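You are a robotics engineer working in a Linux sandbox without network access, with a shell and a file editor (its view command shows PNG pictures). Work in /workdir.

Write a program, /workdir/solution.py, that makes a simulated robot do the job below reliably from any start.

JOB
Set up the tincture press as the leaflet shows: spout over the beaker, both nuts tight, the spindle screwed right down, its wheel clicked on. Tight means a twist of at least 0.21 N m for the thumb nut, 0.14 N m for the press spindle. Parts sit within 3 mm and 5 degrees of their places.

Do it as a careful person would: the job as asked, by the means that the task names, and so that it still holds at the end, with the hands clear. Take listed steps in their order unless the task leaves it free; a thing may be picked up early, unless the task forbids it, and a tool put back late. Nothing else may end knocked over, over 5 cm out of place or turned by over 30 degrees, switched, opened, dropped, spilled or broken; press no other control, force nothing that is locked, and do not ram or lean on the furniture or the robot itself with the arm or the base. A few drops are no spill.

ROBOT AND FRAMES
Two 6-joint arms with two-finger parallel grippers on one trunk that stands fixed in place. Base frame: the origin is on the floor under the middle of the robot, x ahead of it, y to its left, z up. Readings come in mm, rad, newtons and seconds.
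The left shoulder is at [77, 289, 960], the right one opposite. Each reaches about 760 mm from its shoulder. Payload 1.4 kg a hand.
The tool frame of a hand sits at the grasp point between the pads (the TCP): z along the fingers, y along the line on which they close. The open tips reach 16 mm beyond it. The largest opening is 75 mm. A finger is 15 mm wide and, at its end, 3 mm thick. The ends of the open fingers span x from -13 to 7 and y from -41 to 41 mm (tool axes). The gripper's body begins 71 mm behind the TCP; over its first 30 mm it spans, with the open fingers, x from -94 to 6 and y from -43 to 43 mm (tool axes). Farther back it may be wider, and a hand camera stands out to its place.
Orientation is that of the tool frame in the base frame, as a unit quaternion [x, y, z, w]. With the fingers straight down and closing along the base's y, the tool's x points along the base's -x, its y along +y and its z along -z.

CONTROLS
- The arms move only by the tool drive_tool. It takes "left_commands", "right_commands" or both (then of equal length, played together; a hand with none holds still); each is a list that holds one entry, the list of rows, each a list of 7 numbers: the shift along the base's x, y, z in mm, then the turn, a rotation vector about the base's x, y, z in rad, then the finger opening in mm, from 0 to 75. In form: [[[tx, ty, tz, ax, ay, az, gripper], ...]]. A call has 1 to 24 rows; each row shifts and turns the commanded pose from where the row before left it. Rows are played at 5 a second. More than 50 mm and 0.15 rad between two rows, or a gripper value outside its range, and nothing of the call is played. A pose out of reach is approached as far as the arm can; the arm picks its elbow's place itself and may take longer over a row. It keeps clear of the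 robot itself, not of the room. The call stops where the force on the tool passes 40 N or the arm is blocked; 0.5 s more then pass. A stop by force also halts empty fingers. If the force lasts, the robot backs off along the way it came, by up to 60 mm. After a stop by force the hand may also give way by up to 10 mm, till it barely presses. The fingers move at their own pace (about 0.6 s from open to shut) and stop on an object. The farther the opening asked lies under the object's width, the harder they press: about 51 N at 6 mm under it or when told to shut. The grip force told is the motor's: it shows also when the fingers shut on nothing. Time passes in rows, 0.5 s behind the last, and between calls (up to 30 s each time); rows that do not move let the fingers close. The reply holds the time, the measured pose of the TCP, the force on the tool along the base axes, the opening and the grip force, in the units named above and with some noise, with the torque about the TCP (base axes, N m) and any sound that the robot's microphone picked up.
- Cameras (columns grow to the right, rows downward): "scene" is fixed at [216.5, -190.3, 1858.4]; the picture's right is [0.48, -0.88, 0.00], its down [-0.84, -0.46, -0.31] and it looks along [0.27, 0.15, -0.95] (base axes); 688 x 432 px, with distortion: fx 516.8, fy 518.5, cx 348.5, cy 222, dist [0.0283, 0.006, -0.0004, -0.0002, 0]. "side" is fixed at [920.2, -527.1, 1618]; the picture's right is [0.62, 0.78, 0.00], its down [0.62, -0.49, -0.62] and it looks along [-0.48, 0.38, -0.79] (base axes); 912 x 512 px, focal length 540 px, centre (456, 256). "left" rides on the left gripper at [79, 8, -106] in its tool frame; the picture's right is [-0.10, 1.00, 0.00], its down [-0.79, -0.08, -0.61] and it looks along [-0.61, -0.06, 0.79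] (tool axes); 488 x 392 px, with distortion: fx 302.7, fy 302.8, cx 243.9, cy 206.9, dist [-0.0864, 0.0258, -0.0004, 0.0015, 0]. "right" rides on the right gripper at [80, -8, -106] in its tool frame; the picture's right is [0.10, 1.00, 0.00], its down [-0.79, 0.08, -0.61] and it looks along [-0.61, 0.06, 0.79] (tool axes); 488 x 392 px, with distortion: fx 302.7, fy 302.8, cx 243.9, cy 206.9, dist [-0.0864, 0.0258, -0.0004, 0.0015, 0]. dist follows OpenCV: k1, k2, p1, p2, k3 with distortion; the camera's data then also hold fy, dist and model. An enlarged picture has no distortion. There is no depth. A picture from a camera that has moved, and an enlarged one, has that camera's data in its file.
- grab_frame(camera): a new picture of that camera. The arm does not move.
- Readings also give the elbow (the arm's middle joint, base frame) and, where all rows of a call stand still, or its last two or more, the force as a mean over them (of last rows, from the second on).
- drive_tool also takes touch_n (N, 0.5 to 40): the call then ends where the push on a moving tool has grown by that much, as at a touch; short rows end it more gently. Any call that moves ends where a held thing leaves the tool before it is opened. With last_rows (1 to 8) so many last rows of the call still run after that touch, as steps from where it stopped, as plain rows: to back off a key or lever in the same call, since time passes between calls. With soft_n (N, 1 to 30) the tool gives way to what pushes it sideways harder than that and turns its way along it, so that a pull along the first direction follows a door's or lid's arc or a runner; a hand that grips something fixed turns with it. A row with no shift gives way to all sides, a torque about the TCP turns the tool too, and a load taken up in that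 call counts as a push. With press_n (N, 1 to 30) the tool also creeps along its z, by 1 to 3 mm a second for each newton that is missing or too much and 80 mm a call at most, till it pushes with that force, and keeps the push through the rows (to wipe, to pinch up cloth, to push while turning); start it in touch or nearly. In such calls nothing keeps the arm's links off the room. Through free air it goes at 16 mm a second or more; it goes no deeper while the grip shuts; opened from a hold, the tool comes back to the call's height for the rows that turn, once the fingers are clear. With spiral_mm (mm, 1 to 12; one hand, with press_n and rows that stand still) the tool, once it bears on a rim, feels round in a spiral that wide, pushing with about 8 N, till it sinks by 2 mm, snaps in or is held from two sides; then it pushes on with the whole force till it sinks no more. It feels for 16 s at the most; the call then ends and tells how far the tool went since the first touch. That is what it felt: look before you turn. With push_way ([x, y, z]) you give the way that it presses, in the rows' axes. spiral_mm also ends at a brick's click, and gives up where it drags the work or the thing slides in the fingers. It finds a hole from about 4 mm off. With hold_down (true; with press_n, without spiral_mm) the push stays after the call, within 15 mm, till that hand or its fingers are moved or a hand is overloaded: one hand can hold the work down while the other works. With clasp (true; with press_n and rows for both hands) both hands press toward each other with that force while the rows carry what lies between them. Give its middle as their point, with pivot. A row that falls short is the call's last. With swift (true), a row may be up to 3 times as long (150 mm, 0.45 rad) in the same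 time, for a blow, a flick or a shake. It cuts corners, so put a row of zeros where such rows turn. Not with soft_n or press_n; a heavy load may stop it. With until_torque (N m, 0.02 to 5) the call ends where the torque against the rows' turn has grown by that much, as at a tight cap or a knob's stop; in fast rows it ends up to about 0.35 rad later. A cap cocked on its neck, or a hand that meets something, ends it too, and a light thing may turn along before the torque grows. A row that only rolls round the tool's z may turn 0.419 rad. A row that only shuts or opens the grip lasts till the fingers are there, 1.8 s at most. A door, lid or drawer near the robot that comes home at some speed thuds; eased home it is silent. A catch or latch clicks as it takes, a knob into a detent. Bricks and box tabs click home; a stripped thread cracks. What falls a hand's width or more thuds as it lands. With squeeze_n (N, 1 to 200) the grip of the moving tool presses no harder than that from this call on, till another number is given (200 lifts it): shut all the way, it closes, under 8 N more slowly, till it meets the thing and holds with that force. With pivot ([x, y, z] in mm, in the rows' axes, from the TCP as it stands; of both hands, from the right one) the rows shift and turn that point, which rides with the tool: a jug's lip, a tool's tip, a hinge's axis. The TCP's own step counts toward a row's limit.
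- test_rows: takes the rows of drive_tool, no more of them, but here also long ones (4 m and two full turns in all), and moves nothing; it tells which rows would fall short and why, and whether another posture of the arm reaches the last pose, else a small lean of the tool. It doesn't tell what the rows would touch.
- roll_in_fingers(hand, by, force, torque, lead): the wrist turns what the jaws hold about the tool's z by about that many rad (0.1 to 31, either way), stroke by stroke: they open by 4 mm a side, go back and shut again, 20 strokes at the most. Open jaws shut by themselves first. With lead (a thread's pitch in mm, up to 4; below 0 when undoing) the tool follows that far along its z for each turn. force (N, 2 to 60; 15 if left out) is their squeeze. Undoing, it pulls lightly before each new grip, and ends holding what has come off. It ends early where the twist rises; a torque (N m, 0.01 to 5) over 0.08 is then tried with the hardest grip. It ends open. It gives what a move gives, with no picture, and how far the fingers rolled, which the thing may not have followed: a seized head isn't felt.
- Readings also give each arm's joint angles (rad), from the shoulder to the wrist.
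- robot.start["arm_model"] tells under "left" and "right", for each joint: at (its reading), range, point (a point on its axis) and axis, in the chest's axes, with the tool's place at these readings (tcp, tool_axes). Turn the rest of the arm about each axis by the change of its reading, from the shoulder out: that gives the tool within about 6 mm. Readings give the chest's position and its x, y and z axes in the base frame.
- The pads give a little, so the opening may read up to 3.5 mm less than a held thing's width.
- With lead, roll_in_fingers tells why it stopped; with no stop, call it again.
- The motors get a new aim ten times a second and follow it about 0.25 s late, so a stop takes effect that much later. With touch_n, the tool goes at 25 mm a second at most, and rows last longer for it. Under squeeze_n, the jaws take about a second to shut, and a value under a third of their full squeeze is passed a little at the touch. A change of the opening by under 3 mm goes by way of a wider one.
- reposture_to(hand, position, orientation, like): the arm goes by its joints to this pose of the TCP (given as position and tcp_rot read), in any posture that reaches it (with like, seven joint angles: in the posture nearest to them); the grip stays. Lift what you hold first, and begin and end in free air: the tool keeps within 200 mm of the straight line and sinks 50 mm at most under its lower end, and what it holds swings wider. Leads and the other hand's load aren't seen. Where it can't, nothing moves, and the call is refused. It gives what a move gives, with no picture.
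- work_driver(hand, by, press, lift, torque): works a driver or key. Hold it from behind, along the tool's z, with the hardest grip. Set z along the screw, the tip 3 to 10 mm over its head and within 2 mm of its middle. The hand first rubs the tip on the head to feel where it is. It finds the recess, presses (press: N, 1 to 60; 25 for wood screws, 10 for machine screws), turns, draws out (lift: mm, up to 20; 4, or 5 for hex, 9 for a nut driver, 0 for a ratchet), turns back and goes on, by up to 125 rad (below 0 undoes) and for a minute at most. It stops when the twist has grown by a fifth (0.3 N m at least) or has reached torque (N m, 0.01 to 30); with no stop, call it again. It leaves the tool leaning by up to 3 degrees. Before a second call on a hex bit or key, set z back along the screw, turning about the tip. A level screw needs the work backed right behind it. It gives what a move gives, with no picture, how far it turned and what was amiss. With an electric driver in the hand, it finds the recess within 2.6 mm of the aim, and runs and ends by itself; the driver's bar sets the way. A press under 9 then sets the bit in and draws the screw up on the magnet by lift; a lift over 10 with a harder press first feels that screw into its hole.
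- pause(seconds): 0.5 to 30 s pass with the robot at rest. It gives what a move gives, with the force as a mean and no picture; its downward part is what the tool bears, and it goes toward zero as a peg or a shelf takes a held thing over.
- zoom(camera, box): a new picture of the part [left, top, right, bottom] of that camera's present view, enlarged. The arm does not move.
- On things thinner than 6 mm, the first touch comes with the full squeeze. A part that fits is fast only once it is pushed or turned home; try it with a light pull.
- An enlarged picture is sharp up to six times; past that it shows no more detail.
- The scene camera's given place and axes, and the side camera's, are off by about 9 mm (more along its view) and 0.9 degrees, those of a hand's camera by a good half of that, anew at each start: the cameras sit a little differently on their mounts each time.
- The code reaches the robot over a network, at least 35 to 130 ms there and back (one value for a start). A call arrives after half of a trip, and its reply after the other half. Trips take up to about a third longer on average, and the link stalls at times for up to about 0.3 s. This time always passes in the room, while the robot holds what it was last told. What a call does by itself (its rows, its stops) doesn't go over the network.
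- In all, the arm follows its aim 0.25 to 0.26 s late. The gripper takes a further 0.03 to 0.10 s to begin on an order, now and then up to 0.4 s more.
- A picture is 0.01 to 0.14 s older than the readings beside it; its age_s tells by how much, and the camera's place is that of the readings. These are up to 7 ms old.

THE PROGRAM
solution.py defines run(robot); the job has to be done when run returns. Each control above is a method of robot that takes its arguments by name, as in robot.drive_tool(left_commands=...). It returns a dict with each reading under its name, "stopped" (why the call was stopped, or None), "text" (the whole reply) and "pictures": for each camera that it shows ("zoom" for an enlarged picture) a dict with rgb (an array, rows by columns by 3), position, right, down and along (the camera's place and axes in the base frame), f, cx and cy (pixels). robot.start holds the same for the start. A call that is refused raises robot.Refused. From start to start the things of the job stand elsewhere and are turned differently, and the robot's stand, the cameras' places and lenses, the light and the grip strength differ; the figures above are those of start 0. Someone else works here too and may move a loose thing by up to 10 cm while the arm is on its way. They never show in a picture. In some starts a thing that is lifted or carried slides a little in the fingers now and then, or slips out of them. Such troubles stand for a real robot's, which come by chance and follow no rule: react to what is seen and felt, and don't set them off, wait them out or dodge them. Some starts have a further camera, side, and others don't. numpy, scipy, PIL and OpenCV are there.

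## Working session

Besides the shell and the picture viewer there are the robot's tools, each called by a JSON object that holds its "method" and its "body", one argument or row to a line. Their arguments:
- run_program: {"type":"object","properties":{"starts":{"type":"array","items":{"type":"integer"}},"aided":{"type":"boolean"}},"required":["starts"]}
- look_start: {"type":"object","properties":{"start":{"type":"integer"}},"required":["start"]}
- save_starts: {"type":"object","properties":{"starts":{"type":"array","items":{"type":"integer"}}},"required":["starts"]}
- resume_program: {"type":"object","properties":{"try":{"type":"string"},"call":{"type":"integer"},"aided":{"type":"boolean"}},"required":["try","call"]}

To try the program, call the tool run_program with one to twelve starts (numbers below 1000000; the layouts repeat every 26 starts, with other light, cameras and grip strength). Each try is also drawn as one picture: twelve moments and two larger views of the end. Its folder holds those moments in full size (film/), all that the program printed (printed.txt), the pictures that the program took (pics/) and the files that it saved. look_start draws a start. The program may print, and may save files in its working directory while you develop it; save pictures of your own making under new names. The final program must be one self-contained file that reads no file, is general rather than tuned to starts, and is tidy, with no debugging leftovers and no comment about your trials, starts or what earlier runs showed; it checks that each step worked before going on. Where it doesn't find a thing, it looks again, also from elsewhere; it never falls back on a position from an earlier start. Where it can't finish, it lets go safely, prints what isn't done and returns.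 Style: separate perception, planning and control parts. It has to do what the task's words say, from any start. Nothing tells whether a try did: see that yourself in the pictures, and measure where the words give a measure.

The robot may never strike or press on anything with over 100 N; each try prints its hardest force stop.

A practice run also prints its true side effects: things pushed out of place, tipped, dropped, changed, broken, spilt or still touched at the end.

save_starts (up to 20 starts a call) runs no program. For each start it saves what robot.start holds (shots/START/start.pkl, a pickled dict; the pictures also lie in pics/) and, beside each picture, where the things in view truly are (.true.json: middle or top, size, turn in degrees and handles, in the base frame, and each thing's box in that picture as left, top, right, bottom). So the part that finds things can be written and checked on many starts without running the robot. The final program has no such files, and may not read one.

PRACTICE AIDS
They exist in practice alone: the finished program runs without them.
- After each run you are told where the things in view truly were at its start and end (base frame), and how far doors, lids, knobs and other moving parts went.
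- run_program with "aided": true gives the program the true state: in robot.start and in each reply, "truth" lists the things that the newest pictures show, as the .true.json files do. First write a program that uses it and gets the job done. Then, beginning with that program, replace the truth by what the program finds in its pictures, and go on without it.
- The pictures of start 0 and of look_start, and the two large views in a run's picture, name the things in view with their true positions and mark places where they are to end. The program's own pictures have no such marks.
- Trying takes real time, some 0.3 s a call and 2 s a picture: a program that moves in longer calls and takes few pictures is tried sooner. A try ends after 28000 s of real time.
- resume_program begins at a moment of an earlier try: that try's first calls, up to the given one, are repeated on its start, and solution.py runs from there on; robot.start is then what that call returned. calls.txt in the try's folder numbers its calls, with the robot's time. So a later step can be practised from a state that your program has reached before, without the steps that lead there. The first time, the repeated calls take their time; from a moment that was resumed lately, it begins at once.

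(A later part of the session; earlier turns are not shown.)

```bash
cd /workdir && cat src/00_head.py src/10_geom.py src/20_vision.py
```

```text
"""Sets up the tincture press with two arms.

Geometry    rigid motions and the shapes of the parts and of the hand
Perception  finds the parts and measures their poses by fitting their outlines to pictures
Planning    arm model, clearance, choice of grasps, paths and the place for the base
Control     arm motions, the single skills and the job

Lengths are in mm, angles in rad; a pose is a 4 x 4 matrix in the base frame.
"""
import heapq
import itertools
from functools import cache, cached_property

import cv2
import numpy as np
from scipy.optimize import least_squares
from scipy.spatial.transform import Rotation


class Setback(Exception):
    """A step did not work out; it may be tried again."""


# ======================================================================================
# Geometry
# ======================================================================================

TABLE = 740.0
BOARD_TOP = TABLE + 8.0
UP = np.array([0.0, 0.0, 1.0])
norm = np.linalg.norm


def shift(x=0.0, y=0.0, z=0.0):
    """Translation; the arguments may be arrays."""
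    x, y, z = np.broadcast_arrays(x, y, z)
    pose = np.zeros(x.shape + (4, 4)) + np.eye(4)
    pose[..., 0, 3], pose[..., 1, 3], pose[..., 2, 3] = x, y, z
    return pose


def spin(axis, angle):
    """Rotation about 'x', 'y' or 'z'; the angle may be an array."""
    i, j = {'x': (1, 2), 'y': (2, 0), 'z': (0, 1)}[axis]
    pose = np.zeros(np.shape(angle) + (4, 4)) + np.eye(4)
    pose[..., i, i] = pose[..., j, j] = np.cos(angle)
    pose[..., j, i] = np.sin(angle)
    pose[..., i, j] = -np.sin(angle)
    return pose


def motion(vector):
    """Pose from a rotation vector and a shift."""
    pose = shift(*vector[3:])
    pose[:3, :3] = Rotation.from_rotvec(vector[:3]).as_matrix()
    return pose


def as_vector(pose):
    return np.concatenate([Rotation.from_matrix(pose[..., :3, :3]).as_rotvec(), pose[..., :3, 3]], -1)


def inverse(pose):
    back = np.zeros_like(pose) + np.eye(4)
    back[..., :3, :3] = np.swapaxes(pose[..., :3, :3], -1, -2)
    back[..., :3, 3:] = -back[..., :3, :3] @ pose[..., :3, 3:]
    return back


def apply(pose, points):
    """Points (n, 3) under one pose or under an array of poses."""
    return np.asarray(points, float) @ np.swapaxes(pose[..., :3, :3], -1, -2) + pose[..., None, :3, 3]


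def place(pose, point=(0.0, 0.0, 0.0)):
    return pose[..., :3, :3] @ np.asarray(point, float) + pose[..., :3, 3]


def heading(pose):
    return np.arctan2(pose[..., 1, 0], pose[..., 0, 0])


def lean(pose):
    """Angle between the z axis of a pose and the vertical."""
    return np.arccos(np.clip(pose[..., 2, 2], -1, 1))


def wrap(angle):
    return (angle + np.pi) % (2 * np.pi) - np.pi


def turned_about(point, rotation_vector):
    return shift(*point) @ motion(np.r_[rotation_vector, 0, 0, 0]) @ shift(*-np.asarray(point))


def between(first, last, count):
    """Poses on the straight way from first (left out) to last."""
    step = as_vector(inverse(first) @ last)
    return np.array([first @ motion(step * k / count) for k in range(1, count + 1)])


def lathe(*profile, at=(0.0, 0.0)):
    """A turned body, given by the corners (radius, height) of its section, anticlockwise."""
    return np.array(profile, float), np.array(at, float)


class Shape:
    """A rigid body of turned pieces, boxes and further edges (wires), with its origin in the middle of its foot."""

    def __init__(self, lathes=(), boxes=(), wires=()):
        self.boxes = np.array(boxes, float).reshape(-1, 2, 3)
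        self.lines = [pair for wire in wires for pair in zip(np.array(wire, float), np.array(wire[1:], float))]
        for box, k, i, j in itertools.product(self.boxes, range(3), range(2), range(2)):
            line = box.copy()
            line[:, k - 1], line[:, k - 2] = box[i, k - 1], box[j, k - 2]
            self.lines.append(line)
        circles, flanks, tubes = [], [], []
        for profile, at in lathes:
            pairs = list(zip(profile, np.roll(profile, -1, 0)))
            circles += [(*at, r, z) for r, z in profile if r > 0]
            flanks += [(*at, *a, *b) for a, b in pairs if b[1] > a[1] and min(a[0], b[0]) > 0]
            levels = np.unique(profile[:, 1])
            for low, high in zip(levels, levels[1:]):
                walls = [(a, b) for a, b in pairs if min(a[1], b[1]) <= low and max(a[1], b[1]) >= high]
                slices = 1 + int(max(abs(a[0] - b[0]) for a, b in walls) / 3)
                cuts = np.linspace(low, high, slices + 1)
                for z0, z1 in zip(cuts, cuts[1:]):
                    radii = np.sort([[a[0] + (b[0] - a[0]) * (z - a[1]) / (b[1] - a[1]) for a, b in walls]
                                     for z in (z0, z1)])
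                    inner, outer = radii[:, 0].max(), radii[:, -1].min()
                    tubes.append((*at, min(inner, outer - 0.7), outer, z0, z1))
        self.circles, self.flanks = np.reshape(circles, (-1, 4)), np.reshape(flanks, (-1, 6))
        self.tubes = np.reshape(tubes, (-1, 6))
        self.samples = {}
        points = self.creases(3.0)[0]
        self.middle = (points.min(0) + points.max(0)) / 2
        self.radius = norm(points - self.middle, axis=1).max()
        self.height = points[:, 2].max()
        self.spread = norm(points[:, :2], axis=1).max()
        self.symmetric = not self.lines and not self.circles[:, :2].any()

    def creases(self, step):
        """Points on the sharp edges, and the directions of the edges there."""
        if step not in self.samples:
            points, tangents = [], []
            for x, y, r, z in self.circles:
                a = np.linspace(0, 2 * np.pi, max(10, int(2 * np.pi * r / step)), endpoint=False)
                points.append(np.c_[x + r * np.cos(a), y + r * np.sin(a), z + 0 * a])
                tangents.append(np.c_[-np.sin(a), np.cos(a), 0 * a])
            for first, last in self.lines:
                count = max(1, int(norm(last - first) / step))
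                points.append(first + (np.arange(count)[:, None] + 0.5) / count * (last - first))
                tangents.append(np.tile((last - first) / norm(last - first), (count, 1)))
            self.samples[step] = np.vstack(points), np.vstack(tangents)
        return self.samples[step]

    def outline(self, eye, step):
        """The creases together with the silhouettes of the turned pieces as seen from eye."""
        points, tangents = ([part] for part in self.creases(step))
        for x, y, r0, z0, r1, z1 in self.flanks:
            cosine = (r0 + (r1 - r0) * (eye[2] - z0) / (z1 - z0)) / (np.hypot(eye[0] - x, eye[1] - y) + 1e-9)
            count = int(np.hypot(r1 - r0, z1 - z0) / step)
            if abs(cosine) < 1 and count:
                for a in np.arctan2(eye[1] - y, eye[0] - x) + np.arccos(cosine) * np.array([1, -1]):
                    out = np.array([np.cos(a), np.sin(a), 0])
                    way = (r1 - r0) * out + (z1 - z0) * UP
                    points.append([x, y, z0] + r0 * out + (np.arange(count)[:, None] + 0.5) / count * way)
                    tangents.append(np.tile(way / norm(way), (count, 1)))
        return np.vstack(points), np.vstack(tangents)

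    def hides(self, points, eye, skin=0.15):
        """Which of the points have a piece of the body between them and the eye."""
        ray = (eye - points)[:, None] + 1e-9
        start = points[:, None]
        hidden = np.zeros(len(points), bool)
        if len(self.tubes):
            inner, outer, low, high = self.tubes[:, 2:].T
            ends = np.stack([(low + skin - start[..., 2]), (high - skin - start[..., 2])]) / ray[..., 2]
            near, far = np.maximum(ends.min(0), 0), np.minimum(ends.max(0), 1)
            off = start[..., :2] - self.tubes[:, :2]
            a, b, c = (ray[..., :2] ** 2).sum(-1), (off * ray[..., :2]).sum(-1), (off ** 2).sum(-1)
            least, first, last = (c + t * (2 * b + t * a) for t in (np.clip(-b / a, near, far), near, far))
            beyond_bore = (inner == 0) | (np.maximum(first, last) > (inner + skin) ** 2)
            hidden |= ((near < far) & (least < (outer - skin) ** 2) & beyond_bore).any(1)
        if len(self.boxes):
            ends = np.stack([self.boxes[:, 0] + skin - start, self.boxes[:, 1] - skin - start]) / ray
            hidden |= (np.maximum(ends.min(0).max(-1), 0) < np.minimum(ends.max(0).min(-1), 1)).any(1)
        return hidden

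    def distance(self, points):
        """Signed distance of the points from the body."""
        least = np.full(len(points), np.inf)
        for x, y, inner, outer, low, high in self.tubes:
            r = np.hypot(points[:, 0] - x, points[:, 1] - y)
            across = np.maximum(r - outer, inner - r) if inner else r - outer
            along = np.maximum(points[:, 2] - high, low - points[:, 2])
            outside = np.hypot(np.maximum(across, 0), np.maximum(along, 0))
            least = np.minimum(least, outside + np.minimum(np.maximum(across, along), 0))
        for low, high in self.boxes:
            gap = np.maximum(points - high, low - points)
            least = np.minimum(least, norm(np.maximum(gap, 0), axis=1) + np.minimum(gap.max(1), 0))
        return least


POST_X, POST_Y, POST_TOP, SHOULDER = 66.3, 31.3, 189.0, 103.8
RING_Y, PLATE, PAN_SEAT = -39.3, 11.8, 69.0
POST = (0, PLATE), (9, PLATE), (9, SHOULDER), (4.9, SHOULDER), (4.9, POST_TOP), (0, POST_TOP)
BAR_TOP, BUSH_TOP = 15.8, 21.0

SHAPES = {
    'base': Shape([lathe(*POST, at=(POST_X, POST_Y)), lathe(*POST, at=(-POST_X, POST_Y)),
                   lathe((0, PLATE), (30, PLATE), (21.9, 23), (21.9, 60.5), (30, 69.3), (30, 74.9), (24.9, 74.9),
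                         (24.9, PAN_SEAT), (0, PAN_SEAT), at=(0, POST_Y)),
                   lathe((23.3, PLATE), (26.9, PLATE), (26.9, 17.5), (23.3, 17.5), at=(0, RING_Y))],
                  [((-88, -69, 0), (88, 69, PLATE))]),
    'beaker': Shape([lathe((0, 0), (22, 0), (22, 42), (19.4, 42), (19.4, 3.6), (0, 3.6))]),
    'strainer': Shape([lathe((0, 0), (10, 0), (16, 8), (16, 14.6), (23.5, 14.6), (23.5, 23), (22.15, 23),
                             (22.15, 16), (14.7, 16), (14.7, 8), (9.5, 1.5), (0, 1.5))]),
    'pan': Shape([lathe((0, 0), (24, 0), (24, 5.5), (42, 5.5), (42, 23), (40.5, 23), (40.5, 9), (0, 9))],
                 [((7, -66.6, 7), (9.3, -41, 22.2)), ((-9.3, -66.6, 7), (-7, -41, 22.2))]),
    'basket': Shape([lathe((0, 0), (29, 0), (29, 56), (26.7, 56), (26.7, 2), (0, 2))]),
    'pouch': Shape([lathe((0, 0), (20, 0), (23.7, 6), (23.7, 38), (22.3, 44), (0, 44))]),
    'ram': Shape([lathe((0, 0), (25.5, 0), (25.5, 12.6), (10.8, 12.6), (10.8, 34), (0, 34))]),
    'sleeve': Shape([lathe((6.2, 0), (9.9, 0), (9.9, 58), (6.2, 58))]),
    'bar': Shape([lathe((8.6, BAR_TOP), (13, BAR_TOP), (13, BUSH_TOP), (8.6, BUSH_TOP))]
                 + [lathe((5.7, 0), (5.71, 0), (5.7, BAR_TOP), at=(x, 0)) for x in (-POST_X, POST_X)],
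                 [((-82, -15, 0), (82, 15, BAR_TOP))]),
    'nut': Shape([lathe((5.2, 0), (9, 0), (9, 4), (14.8, 4), (14.8, 16), (5.2, 16))]),
    'spindle': Shape([lathe((0, 0), (6.5, 0), (6.5, 44.7), (13.7, 44.7), (13.7, 56.8), (5.9, 56.8), (5.9, 67),
                            (0, 67))]),
    'wheel': Shape([lathe((0, 0), (12, 0), (12, 12.4), (27.5, 12.4), (27.5, 19.4), (26, 24), (0, 24))]),
    'board': Shape(boxes=[((-125, -160, 0), (125, 160, 8))]),
    'ring': Shape([lathe((15, 0), (23, 0), (23, 17), (15, 17))]),
    'block': Shape([lathe((7, 23.9), (7.01, 23.9), (7, 24))], [((-20, -20, 0), (20, 20, 24))]),
    'pin': Shape([lathe((0, 0), (4.5, 0), (4.5, 14), (0, 14))]),
    'finger': Shape(wires=[[(5.8, 0, 15.1), (5.8, 2.7, 15.1), (5.8, 5.2, 1.1), (6, 7.4, -12), (6.2, 12.6, -24.9),
                            (6, 18.6, -38.9)],
                           [(-5.1, 0, 15.1), (-12.8, 0, 7.1), (-23.2, 0.3, -4.9), (-38, 1.4, -20.9), (-49, 2, -35)]]),
}


class Thing:
    """A body in the room, as far as it is known."""

    def __init__(self, kind, pose):
        self.kind, self.pose = kind, pose

    @property
    def shape(self):
        return SHAPES[self.kind]

    @property
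    def middle(self):
        return place(self.pose, self.shape.middle)


FINGERTIP = 16.0
FINGER_BACK = (-72, -57, -52, -39, -17, 8, 16), (-96, -96, -75, -50, -30, -10, -3)
FINGER_THICKNESS = (-44, -26, -11, 1, 16), (25, 14, 8, 5, 3)


def finger_balls():
    """Balls (x, y, z, radius) that fill the finger on the +y side of the shut hand."""
    balls, z = [], FINGERTIP - 2
    while z > -72:
        r = max(2.0, np.interp(z, *FINGER_THICKNESS) / 2)
        back = np.interp(z, *FINGER_BACK)
        balls += [(x, r, z, r) for x in np.linspace(back + r, 7 - r, 1 + int((7 - back) / (1.7 * r)))]
        z -= 1.7 * r
    return np.array(balls)


FINGER = finger_balls()
PALM = np.array([(x, y, -81, 11) for x in np.linspace(-85, -3, 6) for y in np.linspace(-34, 34, 5)]
                + [(-44, 0, z, 31) for z in (-105, -130)] + [(x, 0, -122, 12) for x in range(-10, 70, 15)]
                + [(85, 0, -120, 26), (-44, 0, -185, 56)], float)


def hand_balls(opening):
    finger = FINGER + [0, opening / 2, 0, 0]
    return np.vstack([finger, finger * [1, -1, 1, 1], PALM])


def behind_fingers(points, eye, opening):
    """Which of the points a finger hides from the eye, all in tool axes."""
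    hidden = np.zeros(len(points), bool)
    for side, depth in itertools.product((-1, 1), (0.3, 3.5, 8, 14)):
        t = (side * (opening / 2 + depth) - points[:, 1]) / (eye[1] - points[:, 1] + 1e-9)
        x, _, z = (points + t[:, None] * (eye - points)).T
        hidden |= ((t > 0) & (t < 1) & (z < FINGERTIP + 2) & (x < 9) & (x > np.interp(z, *FINGER_BACK) - 2)
                   & (depth < np.interp(z, *FINGER_THICKNESS) + 2))
    return hidden


# ======================================================================================
# Perception: pictures and outline fitting
# ======================================================================================

DIRECTIONS = 8


def given_camera_pose(data):
    u, _, vt = np.linalg.svd(np.c_[data['right'], data['down'], data['along']])
    pose = shift(*data['position'])
    pose[:3, :3] = u @ vt
    return pose


class Picture:
    """An undistorted picture with the pose of its camera; a hand's picture also knows the fingers."""

    def __init__(self, rgb, focal, centre, pose, mount=None, opening=0.0):
        self.rgb, self.focal, self.centre, self.pose = rgb, focal, np.array(centre) - 0.5, pose
        self.mount, self.opening = mount, opening
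        self.size = np.array(rgb.shape[1::-1])

    @property
    def eye(self):
        return self.pose[:3, 3]

    def pixels(self, points):
        local = (points - self.eye) @ self.pose[:3, :3]
        return local[..., :2] / np.maximum(local[..., 2:], 1.0) * self.focal + self.centre

    def shows(self, pixels, border=4):
        return ((pixels > border) & (pixels < self.size - 1 - border)).all(-1)

    def on_level(self, pixels, height):
        """Where the rays through the pixels meet a level plane."""
        flat = (np.asarray(pixels, float) - self.centre) / self.focal
        rays = np.concatenate([flat, np.ones_like(flat[..., :1])], -1) @ self.pose[:3, :3].T
        return self.eye + rays * (height - self.eye[2]) / rays[..., 2:]

    def scale(self, point):
        """Pixels for each mm at a point."""
        return self.focal / max((point - self.eye) @ self.pose[:3, 2], 30.0)

    @cached_property
    def gradients(self):
        """Products (xx, xy, yy) of the colour gradients, in units of a just noticeable edge."""
        image = cv2.GaussianBlur(self.rgb.astype(np.float32), (0, 0), 0.8)
        gx, gy = cv2.Sobel(image, -1, 1, 0, scale=1 / 8), cv2.Sobel(image, -1, 0, 1, scale=1 / 8)
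        level = cv2.GaussianBlur(image.mean(2), (0, 0), 6) + 8
        products = np.dstack([(gx * gx).sum(2), (gx * gy).sum(2), (gy * gy).sum(2)]) / level[..., None]
        grain = np.median(products[::4, ::4, 0] + products[::4, ::4, 2])
        return products / np.float32(0.12 + 4 * grain)

    @cached_property
    def edge_maps(self):
        """For each direction of the normal, how well each pixel lies on such an edge (0 to 1)."""
        xx, xy, yy = cv2.split(self.gradients)
        maps = []
        for angle in np.arange(DIRECTIONS) * np.pi / DIRECTIONS:
            c, s = np.float32(np.cos(angle)), np.float32(np.sin(angle))
            across = c * c * xx + 2 * c * s * xy + s * s * yy
            maps.append(cv2.GaussianBlur(across / (across + 1.5) * (across / (xx + yy + 1e-4)) ** 3, (0, 0), 1.2))
        return maps

    def nearest_edges(self, pixels, normals, width):
        """For each point, the distance along its normal to the best edge nearby, and that edge's weight."""
        steps = np.arange(-int(2.5 * width) - 2, int(2.5 * width) + 3, dtype=np.float32)
        where = (pixels[:, None] + steps[:, None] * normals[:, None]).astype(np.float32)
        xx, xy, yy = cv2.split(cv2.remap(self.gradients, where[..., 0], where[..., 1], cv2.INTER_LINEAR))
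        c, s = normals[:, :1], normals[:, 1:]
        across = np.maximum(c * c * xx + 2 * c * s * xy + s * s * yy, 0)
        strength = np.sqrt(across)
        before, here, after = strength[:, :-2], strength[:, 1:-1], strength[:, 2:]
        peak = (here >= before) & (here > after)
        offset = steps[1:-1] + peak * 0.5 * (before - after) / np.minimum(before - 2 * here + after, -1e-6)
        quality = (across / (across + 1) * (across / (xx + yy + 1e-4)) ** 3)[:, 1:-1]
        weight = peak * quality * np.exp(-0.5 * (offset / width) ** 2)
        best = np.arange(len(pixels)), weight.argmax(1)
        return offset[best], weight[best]


def visible_edges(picture, things, hiders=(), spacing=5.0):
    """Points and directions of those edges of the things that the picture can show."""
    points, tangents = [], []
    for thing in things:
        step = 1.5 ** round(np.log(spacing / picture.scale(thing.middle)) / np.log(1.5))
        p, t = thing.shape.outline(place(inverse(thing.pose), picture.eye), step)
        points.append(apply(thing.pose, p))
        tangents.append(t @ thing.pose[:3, :3].T)
    points, tangents = np.vstack(points), np.vstack(tangents)
    seen = picture.shows(picture.pixels(points))
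    for thing in (*things, *hiders):
        back = inverse(thing.pose)
        seen[seen] = ~thing.shape.hides(apply(back, points[seen]), place(back, picture.eye))
    if picture.mount is not None:
        to_tool = picture.mount @ inverse(picture.pose)
        seen &= ~behind_fingers(apply(to_tool, points), picture.mount[:3, 3], picture.opening)
    return points[seen], tangents[seen]


def edge_normals(picture, points, tangents):
    pixels = picture.pixels(points)
    along = picture.pixels(points + 0.1 * tangents) - pixels
    return pixels, along[:, ::-1] * [1, -1] / (norm(along, axis=1, keepdims=True) + 1e-12)


def moved(things, move):
    return [Thing(thing.kind, move @ thing.pose) for thing in things]


def fit(pictures, things, frame, doubt, hiders=(), widths=(6, 4, 2.5, 1.5, 1.2)):
    """The rigid motion that lays the things' edges on those of the pictures, and how well they lie (0 to 1).

    things may also hold a list for each picture. doubt holds the expected size of the three turns
    and three shifts, in the axes of frame.
    """
    prior = np.diag(1 / np.array(doubt, float) ** 2)
    groups = things if isinstance(things[0], list) else [things] * len(pictures)
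    change, to_frame, score = np.eye(4), inverse(frame), 0.0
    for width in widths:
        start = frame @ change @ to_frame
        edges = [(picture, *visible_edges(picture, moved(group, start), hiders))
                 for picture, group in zip(pictures, groups)]
        edges = [entry for entry in edges if len(entry[1]) >= 8]
        if not edges:
            return np.eye(4), 0.0
        for _ in range(3):
            since = frame @ change @ to_frame @ inverse(start)
            matrix, vector, weights = prior.copy(), -prior @ as_vector(change), []
            for picture, points, tangents in edges:
                points = apply(since, points)
                pixels, normals = edge_normals(picture, points, tangents @ since[:3, :3].T)
                offset, weight = picture.nearest_edges(pixels, normals, width)
                slope = np.c_[normals * picture.focal, -((pixels - picture.centre) * normals).sum(1)]
                slope /= ((points - picture.eye) @ picture.pose[:3, 2])[:, None]
                slope = slope @ (to_frame @ picture.pose)[:3, :3].T
                jacobian = np.c_[np.cross(apply(to_frame, points), slope), slope]
                trust = weight / (2 * width) ** 2
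                matrix += jacobian.T @ (jacobian * trust[:, None])
                vector += jacobian.T @ (trust * offset)
                weights.append(weight)
            change = motion(np.linalg.solve(matrix, vector)) @ change
            score = float(np.concatenate(weights).mean())
    return frame @ change @ to_frame, score


def slide_search(picture, things, reach, hiders=()):
    """The level shift, up to reach mm, under which the things' edges match best, and that match."""
    points, tangents = visible_edges(picture, things, hiders)
    if len(points) < 8:
        return np.eye(4), 0.0
    middle = points.mean(0)
    span = int(reach * picture.scale(middle)) + 1
    pixels, normals = edge_normals(picture, points, tangents)
    pixels = np.round(pixels).astype(int)
    turns = np.round(np.arctan2(normals[:, 1], normals[:, 0]) / np.pi * DIRECTIONS).astype(int) % DIRECTIONS
    low, high = pixels.min(0) - span, pixels.max(0) + span + 1
    start, stop = np.maximum(low, 0), np.minimum(high, picture.size)
    window = np.zeros((DIRECTIONS, *(high - low)[::-1]), np.float32)
    for k, edge_map in enumerate(picture.edge_maps):
        window[k, start[1] - low[1]:stop[1] - low[1], start[0] - low[0]:stop[0] - low[0]] = \
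            edge_map[start[1]:stop[1], start[0]:stop[0]]
    total = np.zeros((2 * span + 1, 2 * span + 1), np.float32)
    for (x, y), k in zip(pixels - low - span, turns):
        total += window[k, y:y + 2 * span + 1, x:x + 2 * span + 1]
    y, x = np.unravel_index(total.argmax(), total.shape)
    found = picture.on_level(picture.pixels(middle) + [x - span, y - span], middle[2])
    return shift(*(found - middle)), float(total.max()) / len(points)


def locate(picture, part, hiders):
    """Pose of a loose part near its supposed place, and how well it fits."""
    foot = place(part.pose)
    upright = shift(*foot) @ spin('z', heading(part.pose))
    guesses = [part.pose] + [turned_about(foot, 0.33 * np.array([np.cos(a), np.sin(a), 0])) @ upright
                             for a in np.arange(6) * np.pi / 3]
    best = part.pose, 0.0
    for guess in guesses:
        guess = slide_search(picture, [Thing(part.kind, guess)], 20, hiders)[0] @ guess
        move, score = fit([picture], [Thing(part.kind, guess)], guess @ shift(*part.shape.middle),
                          (0.1, 0.1, 0.1, 6, 6, 4), hiders, (8, 6, 4, 4, 2.5, 1.5, 1.2))
        if score > best[1] + 0.02:
            best = move @ guess, score
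    return best


def measure_mount(pictures, openings):
    """The camera's true pose in the tool frame from pictures of its fingers (posed in tool axes), and the match."""
    mount, mirror = pictures[0].pose, np.diag([1.0, -1.0, 1.0, 1.0])
    fingers = [[Thing('finger', side @ shift(y=opening / 2)) for side in (np.eye(4), mirror)] for opening in openings]
    move, score = fit(pictures, fingers, mount, ERROR_DOUBT[MOUNT], widths=(25, 18, 12, 8, 5, 3, 2, 1.5))
    return inverse(move) @ mount, score
```

```bash
cd /workdir && cat src/40_kin.py src/50_plan.py
```

```text
# ======================================================================================
# Planning: the arm's model and its calibration
# ======================================================================================

JOINT_RANGE = np.array([[-2.583, -1.536, 0.035, -1.536, 0.035, -2.059], [3.019, 2.059, 3.054, 1.536, 3.107, 2.059]])
UPPER_ARM, FOREARM, WRIST, HAND = 264.0, (-60.0, 0.0, 245.0), 74.0, (44.0, 0.0, 166.3)
DOWN = spin('y', np.pi)

# What is calibrated: joint offsets, camera mount (turn, shift), sag for each N m, and play of the joints.
OFFSET, MOUNT, SAG, PLAY = slice(0, 6), slice(6, 12), slice(12, 18), slice(18, 24)
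USUAL_ERROR = np.r_[np.zeros(12), np.array([0, 1, 3.5, 3, 3, 0, 3, 0, 0, 0, 1, 1]) / 1000]
ERROR_DOUBT = np.r_[0.02, 0.03, 0.03, 0.04, 0.06, 0.06, [0.007] * 3, 3, 3, 8,
                    np.array([0.01, 2.5, 3, 6, 6, 0.01, 1.5, 0.01, 0.01, 0.01, 1.5, 1.5]) / 1000]


class ArmModel:
    """Kinematics of one arm, and how its true joint angles and camera differ from the readings."""

    def __init__(self, side, chest):
        self.sign = 1 if side == 'right' else -1
        self.root = chest @ shift(60, -300 * self.sign, 0)
        self.flange = spin('x', -self.sign * np.pi / 2) @ shift(*HAND)
        self.error = USUAL_ERROR.copy()
        self.given_mount = np.eye(4)

    def links(self, q):
        """Frames at the shoulder, the elbow, the two wrist joints and the tool."""
        q = np.moveaxis(np.asarray(q), -1, 0)
        shoulder = self.root @ spin('z', self.sign * q[0]) @ shift(20) @ spin('y', q[1])
        elbow = shoulder @ shift(z=UPPER_ARM) @ spin('y', q[2])
        pitch = elbow @ shift(*FOREARM) @ spin('y', q[3])
        wrist = pitch @ shift(z=WRIST) @ spin('x', self.sign * q[4])
        return shoulder, elbow, pitch, wrist, wrist @ spin('y', q[5]) @ self.flange

    def tool(self, q):
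        return self.links(q)[-1]

    def joints(self, tool):
        """Joint angles for tool poses; not a number where the arm is too short."""
        local = inverse(self.root) @ tool @ inverse(self.flange)
        x, y, z = np.moveaxis(local[..., :3, 3], -1, 0)
        azimuth = np.arctan2(y, x)
        local = spin('z', -azimuth) @ local
        roll_axis = local[..., :3, 1] * self.sign
        swing = np.arccos(np.clip(self.sign * roll_axis[..., 1], -1, 1))
        pitch = np.arctan2(roll_axis[..., 0], roll_axis[..., 2]) % (2 * np.pi)
        rest = spin('x', -self.sign * swing) @ spin('y', -pitch) @ local
        roll = np.arctan2(-rest[..., 2, 0], rest[..., 0, 0])
        out, up = np.hypot(x, y) - 20 - WRIST * np.sin(pitch), z - WRIST * np.cos(pitch)
        forearm = norm(FOREARM)
        cosine = (out ** 2 + up ** 2 - UPPER_ARM ** 2 - forearm ** 2) / (2 * UPPER_ARM * forearm)
        bend = np.arccos(np.where(abs(cosine) < 1, cosine, np.nan))
        lift = np.arctan2(out, up) - np.arctan2(forearm * np.sin(bend), UPPER_ARM + forearm * cosine)
        elbow = bend + np.arctan2(-FOREARM[0], FOREARM[2])
        return np.stack([self.sign * azimuth, lift, elbow, pitch - lift - elbow, swing, roll], -1)

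    def room(self, q):
        """How far true joint angles are from the ends of their ranges and from the stretched elbow."""
        read = q - self.error[OFFSET]
        room = np.minimum(read - JOINT_RANGE[0], JOINT_RANGE[1] - read)
        room[..., 2] = np.minimum(room[..., 2], (read[..., 2] - 0.45) / 2)
        room[..., 4] = (room[..., 4] - 0.3) / 2
        return np.nan_to_num(room, nan=-1.0).min(-1)

    def load(self, q):
        """Rough torque of the arm's weight on each joint, N m."""
        shoulder, elbow, pitch, wrist, tool = self.links(q)
        masses = ((1.2, (place(shoulder) + place(elbow)) / 2), (0.9, (place(elbow) + place(pitch)) / 2),
                  (0.45, place(wrist)), (0.8, place(tool, (-44, 0, -110))))
        axes = shoulder[..., :3, 1], elbow[..., :3, 1], pitch[..., :3, 1], self.sign * wrist[..., :3, 0]
        torque = np.zeros(np.shape(q))
        for k, (frame, axis) in enumerate(zip((shoulder, elbow, pitch, wrist), axes)):
            moment = sum(mass * (where - place(frame)) for mass, where in masses[k:])
            torque[..., k + 1] = (np.cross(moment, -9.81e-3 * UP) * axis).sum(-1)
        return torque

    def bias(self, q, slack, error=None):
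        """True minus read joint angles; slack (-1 to 1) tells which way each joint last took up its play."""
        error = self.error if error is None else error
        return error[OFFSET] + error[SAG] * self.load(q) - error[PLAY] * slack

    def mount(self, error=None):
        """True pose of the hand's camera in the tool frame."""
        return self.given_mount @ motion((self.error if error is None else error)[MOUNT])

    def camera(self, read, slack, error=None):
        return self.tool(read + self.bias(read, slack, error)) @ self.mount(error)

    def balls(self, q):
        """Centres and radii of balls round the wrist and the forearm."""
        _, elbow, pitch, wrist, _ = (place(frame) for frame in self.links(q))
        centres = [wrist, (wrist + pitch) / 2] + [pitch + (elbow - pitch) * t for t in (0, 0.25, 0.5, 0.75, 1)]
        return np.stack(centres, -2), np.full(7, 48.0)


SIGHT_DOUBT = np.array([0.003, 0.003, 0.003, 1.0, 1.0, 1.0])
SIGHT_POINT = shift(0, 0, 70)


def sighting_errors(model, error, base, read, slack, base_in_camera):
    """How far the base, as a camera saw it, lies from its supposed pose, in units of the usual scatter."""
    seen = model.camera(read, slack, error) @ base_in_camera
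    return as_vector(inverse(base @ SIGHT_POINT) @ seen @ SIGHT_POINT) / SIGHT_DOUBT


def on_table(x, y, yaw):
    return shift(x, y, TABLE) @ spin('z', yaw)


def calibrate(models, sightings, stands):
    """Fits the arms' errors and the base's stands to all sightings of the base.

    A sighting is (side, number of the stand, read joints, slack, base in camera); stands holds the
    first guess (x, y, yaw) of each place where the base stood. Returns the fitted stands.
    """
    sides, count = list(models), len(USUAL_ERROR)
    guess, stand_doubt = np.array(stands), np.array([25.0, 25.0, 0.1])
    columns = {side: [np.array(column) for column in zip(*[s[1:] for s in sightings if s[0] == side])]
               for side in sides}

    def unpack(x):
        errors = USUAL_ERROR + x[:2 * count].reshape(2, count) * ERROR_DOUBT
        return errors, guess + x[2 * count:].reshape(-1, 3) * stand_doubt

    def residuals(x):
        errors, places = unpack(x)
        rows = [x]
        for side, error in zip(sides, errors):
            if columns[side]:
                stand, *seen = columns[side]
                off = sighting_errors(models[side], error, on_table(*places[stand].T), *seen).ravel()
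                rows.append(off / (1 + (off / 2) ** 2) ** 0.25)
        return np.concatenate(rows)

    start = np.r_[np.ravel([(models[side].error - USUAL_ERROR) / ERROR_DOUBT for side in sides]), np.zeros(guess.size)]
    errors, places = unpack(least_squares(residuals, start, method='lm', xtol=1e-4, ftol=1e-4).x)
    for side, error in zip(sides, errors):
        models[side].error = error
    return places


# ======================================================================================
# Planning: clearance, paths, grasps
# ======================================================================================

SHAPES['trunk'] = Shape(boxes=[((-120, -120, 0), (90, 120, 700))])
TRUNK = Thing('trunk', shift(z=TABLE))
FAR = 50.0


def clearance(things, centres, radii, floor_grace=0.0):
    """Least gap (FAR at most) between each set of balls and the things or the table."""
    radii = np.broadcast_to(radii, centres.shape[:-1])
    gaps = centres[..., 2] - radii - TABLE + floor_grace
    for thing in things:
        near = norm(centres - thing.middle, axis=-1) < thing.shape.radius + radii + FAR
        if near.any():
            gap = thing.shape.distance(apply(inverse(thing.pose), centres[near])) - radii[near]
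            gaps[near] = np.minimum(gaps[near], gap + floor_grace * (thing.kind == 'board'))
    return np.minimum(gaps.min(-1), FAR)


def arm_clearance(model, q, things, opening, load=None, floor_grace=0.0):
    """Clearance of the hand, the forearm and a load (a thing in tool axes) for an array of joint angles."""
    balls = hand_balls(opening)
    if load is not None:
        points = apply(load.pose, load.shape.creases(8.0)[0])
        balls = np.vstack([balls, np.c_[points, np.ones(len(points))]])
    centres, radii = model.balls(q)
    centres = np.concatenate([apply(model.tool(q), balls[:, :3]), centres], -2)
    return clearance(things, centres, np.r_[balls[:, 3], radii], floor_grace)


JOINT_SWEEP = np.array([450.0, 450.0, 350.0, 250.0, 200.0, 110.0])


def plan_path(model, start, goal, gap_of, margin):
    """Joint angles to pass on the way to goal, so that gap_of stays over margin away from both ends."""
    ends = np.array([start, goal])
    end_places, end_gaps = place(model.tool(ends)), gap_of(ends)

    def free(a, b):
        q = a + (b - a) * np.linspace(0, 1, 2 + int(norm((b - a) * JOINT_SWEEP) / 14))[:, None]
        away = norm(place(model.tool(q))[:, None] - end_places, axis=-1)
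        return (gap_of(q) >= np.minimum(margin, (end_gaps - 2 + 0.25 * np.maximum(away - 15, 0)).min(1))).all()

    if free(start, goal):
        return [goal]
    vias = []
    for q in (start, (start + goal) / 2, goal):
        tool = model.tool(q)
        inward = (place(model.root) - place(tool)) * [1, 1, 0]
        for rise, pull in itertools.product((0, 30, 60, 110, 170, 240), (0, 50, 120)):
            vias.append(model.joints(shift(*(rise * UP + pull * inward / norm(inward))) @ tool))
        vias += [np.r_[q[0], posture, np.pi / 2, q[5]] for posture in ((-0.2, 1.7, 1.3), (0.1, 1.2, 1.2), (-0.5, 1.6, 1.3))]
    vias = np.array(vias)
    vias = vias[model.room(vias) > 0.03]
    vias = vias[(gap_of(vias) >= min(margin, end_gaps.min() + 5))]
    nodes = np.vstack([start, goal, vias])
    lengths = norm((nodes[:, None] - nodes) * JOINT_SWEEP, axis=-1) + 30
    queue, done = [(0.0, 0.0, 0, ())], set()
    while queue:
        _, length, node, route = heapq.heappop(queue)
        if node in done or (route and not free(nodes[route[-1]], nodes[node])):
            continue
        if node == 1:
            return list(nodes[[*route[1:], 1]])
        done.add(node)
        for other in set(range(len(nodes))) - done:
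            total = length + lengths[node, other]
            heapq.heappush(queue, (total + lengths[other, 1] * (other != 1), total, other, (*route, node)))
    raise Setback('no free way for the arm')


def plan_base_views(model, base, things, count):
    """Postures from which to look at the base, chosen so that they tell the most about the arm's errors."""
    random = np.random.default_rng(0)
    target = place(base @ SIGHT_POINT)
    away = target - place(model.root)
    yaw, roll, tilt, distance = random.uniform((-2, -0.6, -0.3, 250), (2, 0.6, 1.2, 400), (3000, 4)).T
    tools = spin('z', np.arctan2(-away[1], -away[0]) + yaw) @ spin('x', roll) @ spin('y', np.pi + tilt)
    tools[:, :3, 3] = target - place(tools @ model.mount() @ shift(0, -0.3 * distance, distance))
    q = model.joints(tools)
    q = q[model.room(q) > 0.12][:300]
    q = q[arm_clearance(model, q, things, 75) >= FAR - 5]
    slack = random.choice([-1.0, 1.0], q.shape)
    seen = inverse(model.camera(q, slack)) @ base
    columns = [sighting_errors(model, model.error + 0.01 * step, base, q, slack, seen) for step in np.diag(ERROR_DOUBT)]
    columns += [sighting_errors(model, model.error, base @ step, q, slack, seen)
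                for step in (shift(x=0.25), shift(y=0.25), spin('z', 0.001))]
    jacobians = np.stack(columns, -1) * 100
    gains = np.swapaxes(jacobians, 1, 2) @ jacobians
    known, chosen = np.eye(len(columns)), []
    for _ in range(min(count, len(q))):
        chosen.append(np.linalg.slogdet(known + gains)[1].argmax())
        known += gains[chosen[-1]]
    return list(q[chosen])


class Grip:
    """A way to hold a part: the tool's poses in the part's frame (alike by symmetry), and the width held."""

    def __init__(self, tools, width, cost):
        self.tools, self.width, self.cost = tools, width, cost


def symmetries(kind):
    count = 24 if SHAPES[kind].symmetric else 2 if kind == 'bar' else 1
    return spin('z', np.arange(count) * 2 * np.pi / count)


def pinch(depth, tilt):
    """The tool over a frame whose y is the closing line, with the pads' middle at depth below it."""
    return shift(z=-depth) @ spin('y', np.pi + tilt) @ shift(0.42 * depth - 2, 0, depth - FINGERTIP)


# For round parts: width, upper end of the zone to be held, and depth of the pads' middle below that.
ROUND_GRIPS = {'beaker': (44, 42, 8), 'strainer': (47, 23, 4), 'basket': (58, 56, 8), 'pouch': (46, 44, 5),
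               'ram': (21.6, 34, 8), 'sleeve': (19.8, 58, 9), 'nut': (29.6, 16, 5.5), 'spindle': (27.4, 56.8, 5.5),
               'wheel': (55, 20, 5)}
TILTS = np.radians([0, 12, 24, 34, 45, -15, -30])


@cache
def grips(kind):
    """All the ways to hold a part that the hand's shape allows."""
    if kind in ROUND_GRIPS:
        width, top, depth = ROUND_GRIPS[kind]
        sites = [(shift(z=top), depth, width, 0.0)]
    elif kind == 'bar':
        sites = [(shift(z=BAR_TOP), 5.5, 30, 0.0)]
    else:
        sites = [(shift(0, -56, 22.2) @ spin('z', turn), 6, 18.6, 0.0) for turn in (np.pi / 2, -np.pi / 2)]
        sites += [(spin('z', np.radians(where)) @ shift(0, 41.25, 23) @ spin('z', turn), 5, 1.5, 2.0)
                  for where in (-105, -90, -75, -15, 0, 15, 75, 90, 105) for turn in (0, np.pi)]
    found = []
    for (site, depth, width, cost), tilt in itertools.product(sites, TILTS):
        tool = site @ pinch(depth, tilt)
        balls = hand_balls(width + 8)
        if (SHAPES[kind].distance(apply(tool, balls[:, :3])) - balls[:, 3]).min() > 1:
            found.append(Grip(symmetries(kind) @ tool, width, cost + 3 * tilt ** 2 + (tilt < 0)))
    return found


def stance_costs(model, tools, things, opening, backs):
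    """Cost of bringing the tool to each pose along a straight way (infinite where it can't be done).

    backs holds the shift from each pose to the beginning of its way.
    """
    backs = np.broadcast_to(backs, tools[:, :3, 3].shape)
    q = model.joints(np.stack([shift(*(backs * part).T) @ tools for part in (0, 0.25, 0.55, 1)], 1))
    room = model.room(q).min(1)
    costs = np.full(len(tools), np.inf)
    ok = room > 0.03
    if ok.any():
        gap = arm_clearance(model, q[ok], things, opening, floor_grace=4.0).min(1)
        posture = 25 * np.maximum(0.2 - room[ok], 0) + 0.3 * q[ok, 0, 5] ** 2 + (q[ok, 0, 4] - np.pi / 2) ** 2
        costs[ok] = np.where(gap > 1, posture + 30 / np.maximum(gap, 1), np.inf)
    return costs


class Pick:
    """A grasp on a part where it stands: the tool in the part's frame, the way back from it, the opening."""

    def __init__(self, grip, tool, back, opening, cost):
        self.grip, self.tool, self.back, self.opening, self.cost = grip, tool, back, opening, cost


def best_pick(model, part, grip, things):
    """The cheapest way to take the part with this grip, or None."""
    tools, best = part.pose @ grip.tools, None
    upward, axial = np.tile(UP, (len(tools), 1)), -tools[:, :3, 2]
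    for way, way_cost in ((upward, 0.0), (axial, 0.5)):
        backs = way * 45 / np.maximum(way[:, 2:], 0.6)
        for spare, spare_cost in ((18, 0.0), (9, 4.0)):
            opening = min(grip.width + spare, 75.0)
            costs = stance_costs(model, tools, things, opening, backs) + way_cost + spare_cost
            k = costs.argmin()
            if costs[k] < (best.cost if best else np.inf):
                best = Pick(grip, grip.tools[k], backs[k], opening, costs[k])
            if best and best.cost < way_cost + 6:
                return best
    return best


RELEASE_SPARE = 9.0


def best_put(model, kind, tool_in_part, width, goal, rise, things):
    """The cheapest of the part's like poses at goal, reached from rise mm above: (cost, pose)."""
    poses = goal @ symmetries(kind)
    costs = stance_costs(model, poses @ tool_in_part, things, min(width + RELEASE_SPARE, 75), rise * UP)
    return costs.min(), poses[costs.argmin()]


class Seat:
    """Where a part goes: its pose, how far above that it begins to engage, and what the grip must allow."""

    def __init__(self, pose, entry=0.0, screwed=False):
        self.pose, self.entry, self.screwed = pose, entry, screwed
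        self.hover = entry + (9.0 if entry else 14.0)


def finishing_grips(models, kind, seat, things):
    """(cost, side, grip) for each way in which an arm can set a part of this kind into the seat."""
    found = []
    for (side, model), grip in itertools.product(models.items(), grips(kind)):
        if not seat.screwed or grip.tools[0, 2, 2] < -0.999:
            cost = best_put(model, kind, grip.tools[0], grip.width, seat.pose, seat.hover + 4, things)[0]
            if cost < np.inf:
                found.append((cost + grip.cost, side, grip))
    return sorted(found, key=lambda entry: entry[0])


def cheapest_pick(models, part, choices, things):
    """Of the choices (cost, side, grip), the one that is cheapest with its pick: (cost, side, pick) or None."""
    best = None
    for cost, side, grip in choices:
        if best and cost + 0.6 >= best[0]:
            break
        pick = best_pick(models[side], part, grip, things)
        if pick and (best is None or cost + pick.cost < best[0]):
            best = cost + pick.cost, side, pick
    return best


def free_spots(kind, things):
    """Level places on and between the boards with room for a part, and the gap round each."""
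    boards = [thing for thing in things if thing.kind == 'board']
    corners = np.vstack([apply(board.pose, [(x, y, 0) for x in (-125, 125) for y in (-160, 160)]) for board in boards])
    hull = cv2.convexHull(corners[:, :2].astype(np.float32))
    low, high = corners.min(0), corners.max(0)
    spots = np.array([(x, y, TABLE) for x in np.arange(low[0], high[0], 15) for y in np.arange(low[1], high[1], 15)])
    reach = SHAPES[kind].spread
    level = np.array([cv2.pointPolygonTest(hull, (x, y), True) for x, y, _ in spots]) > reach + 15
    for board in boards:
        inside = ([125, 160] - abs(apply(inverse(board.pose), spots)[:, :2])).min(1)
        spots[inside > 0, 2] = BOARD_TOP
        level &= abs(inside) > reach + 10
    spots, gaps = spots[level], np.full(level.sum(), 70.0 + reach)
    for thing, height in itertools.product(things, (10, 40)):
        if thing.kind != 'board':
            gaps = np.minimum(gaps, thing.shape.distance(apply(inverse(thing.pose), spots + height * UP)))
    return spots[gaps > reach + 16], gaps[gaps > reach + 16] - reach


def plan_regrasp(models, part, finishers, things, spot_cost=None):
    """Where to set the part down so that a finishing grip can take it from there: (cost, side, pick, pose)."""
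    picks = [(side, best_pick(model, part, grip, things)) for side, model in models.items() for grip in grips(part.kind)]
    picks = sorted(((pick.cost + pick.grip.cost, side, pick) for side, pick in picks if pick), key=lambda entry: entry[0])
    if not picks or not finishers:
        return None
    spots, gaps = free_spots(part.kind, things)
    costs = 100 / gaps + norm(spots - part.middle, axis=1) / 400 + (spot_cost(spots) if spot_cost else 0)
    for side in (picks[0][1], finishers[0][1]):
        costs += (np.maximum(abs(norm((spots - place(models[side].root))[:, :2], axis=1) - 370) - 60, 0) / 50) ** 2
    yaws = np.arange(1 if part.shape.symmetric else 8) * 2 * np.pi / 8 / len(symmetries(part.kind))
    best = None
    for attempt in range(10):
        if not len(costs) or costs.min() == np.inf or (best and attempt > 1):
            break
        k = costs.argmin()
        for pose in shift(*spots[k]) @ spin('z', yaws):
            second = cheapest_pick(models, Thing(part.kind, pose), finishers, things)
            for cost, side, pick in picks if second else ():
                cost += second[0] + costs[k]
                if best and cost >= best[0]:
                    break
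                cost += best_put(models[side], part.kind, pick.tool, pick.grip.width, pose, 20, things)[0]
                if cost < (best[0] if best else np.inf):
                    best = cost, side, pick, pose
        costs[norm(spots - spots[k], axis=1) < 50] = np.inf
    return best
```

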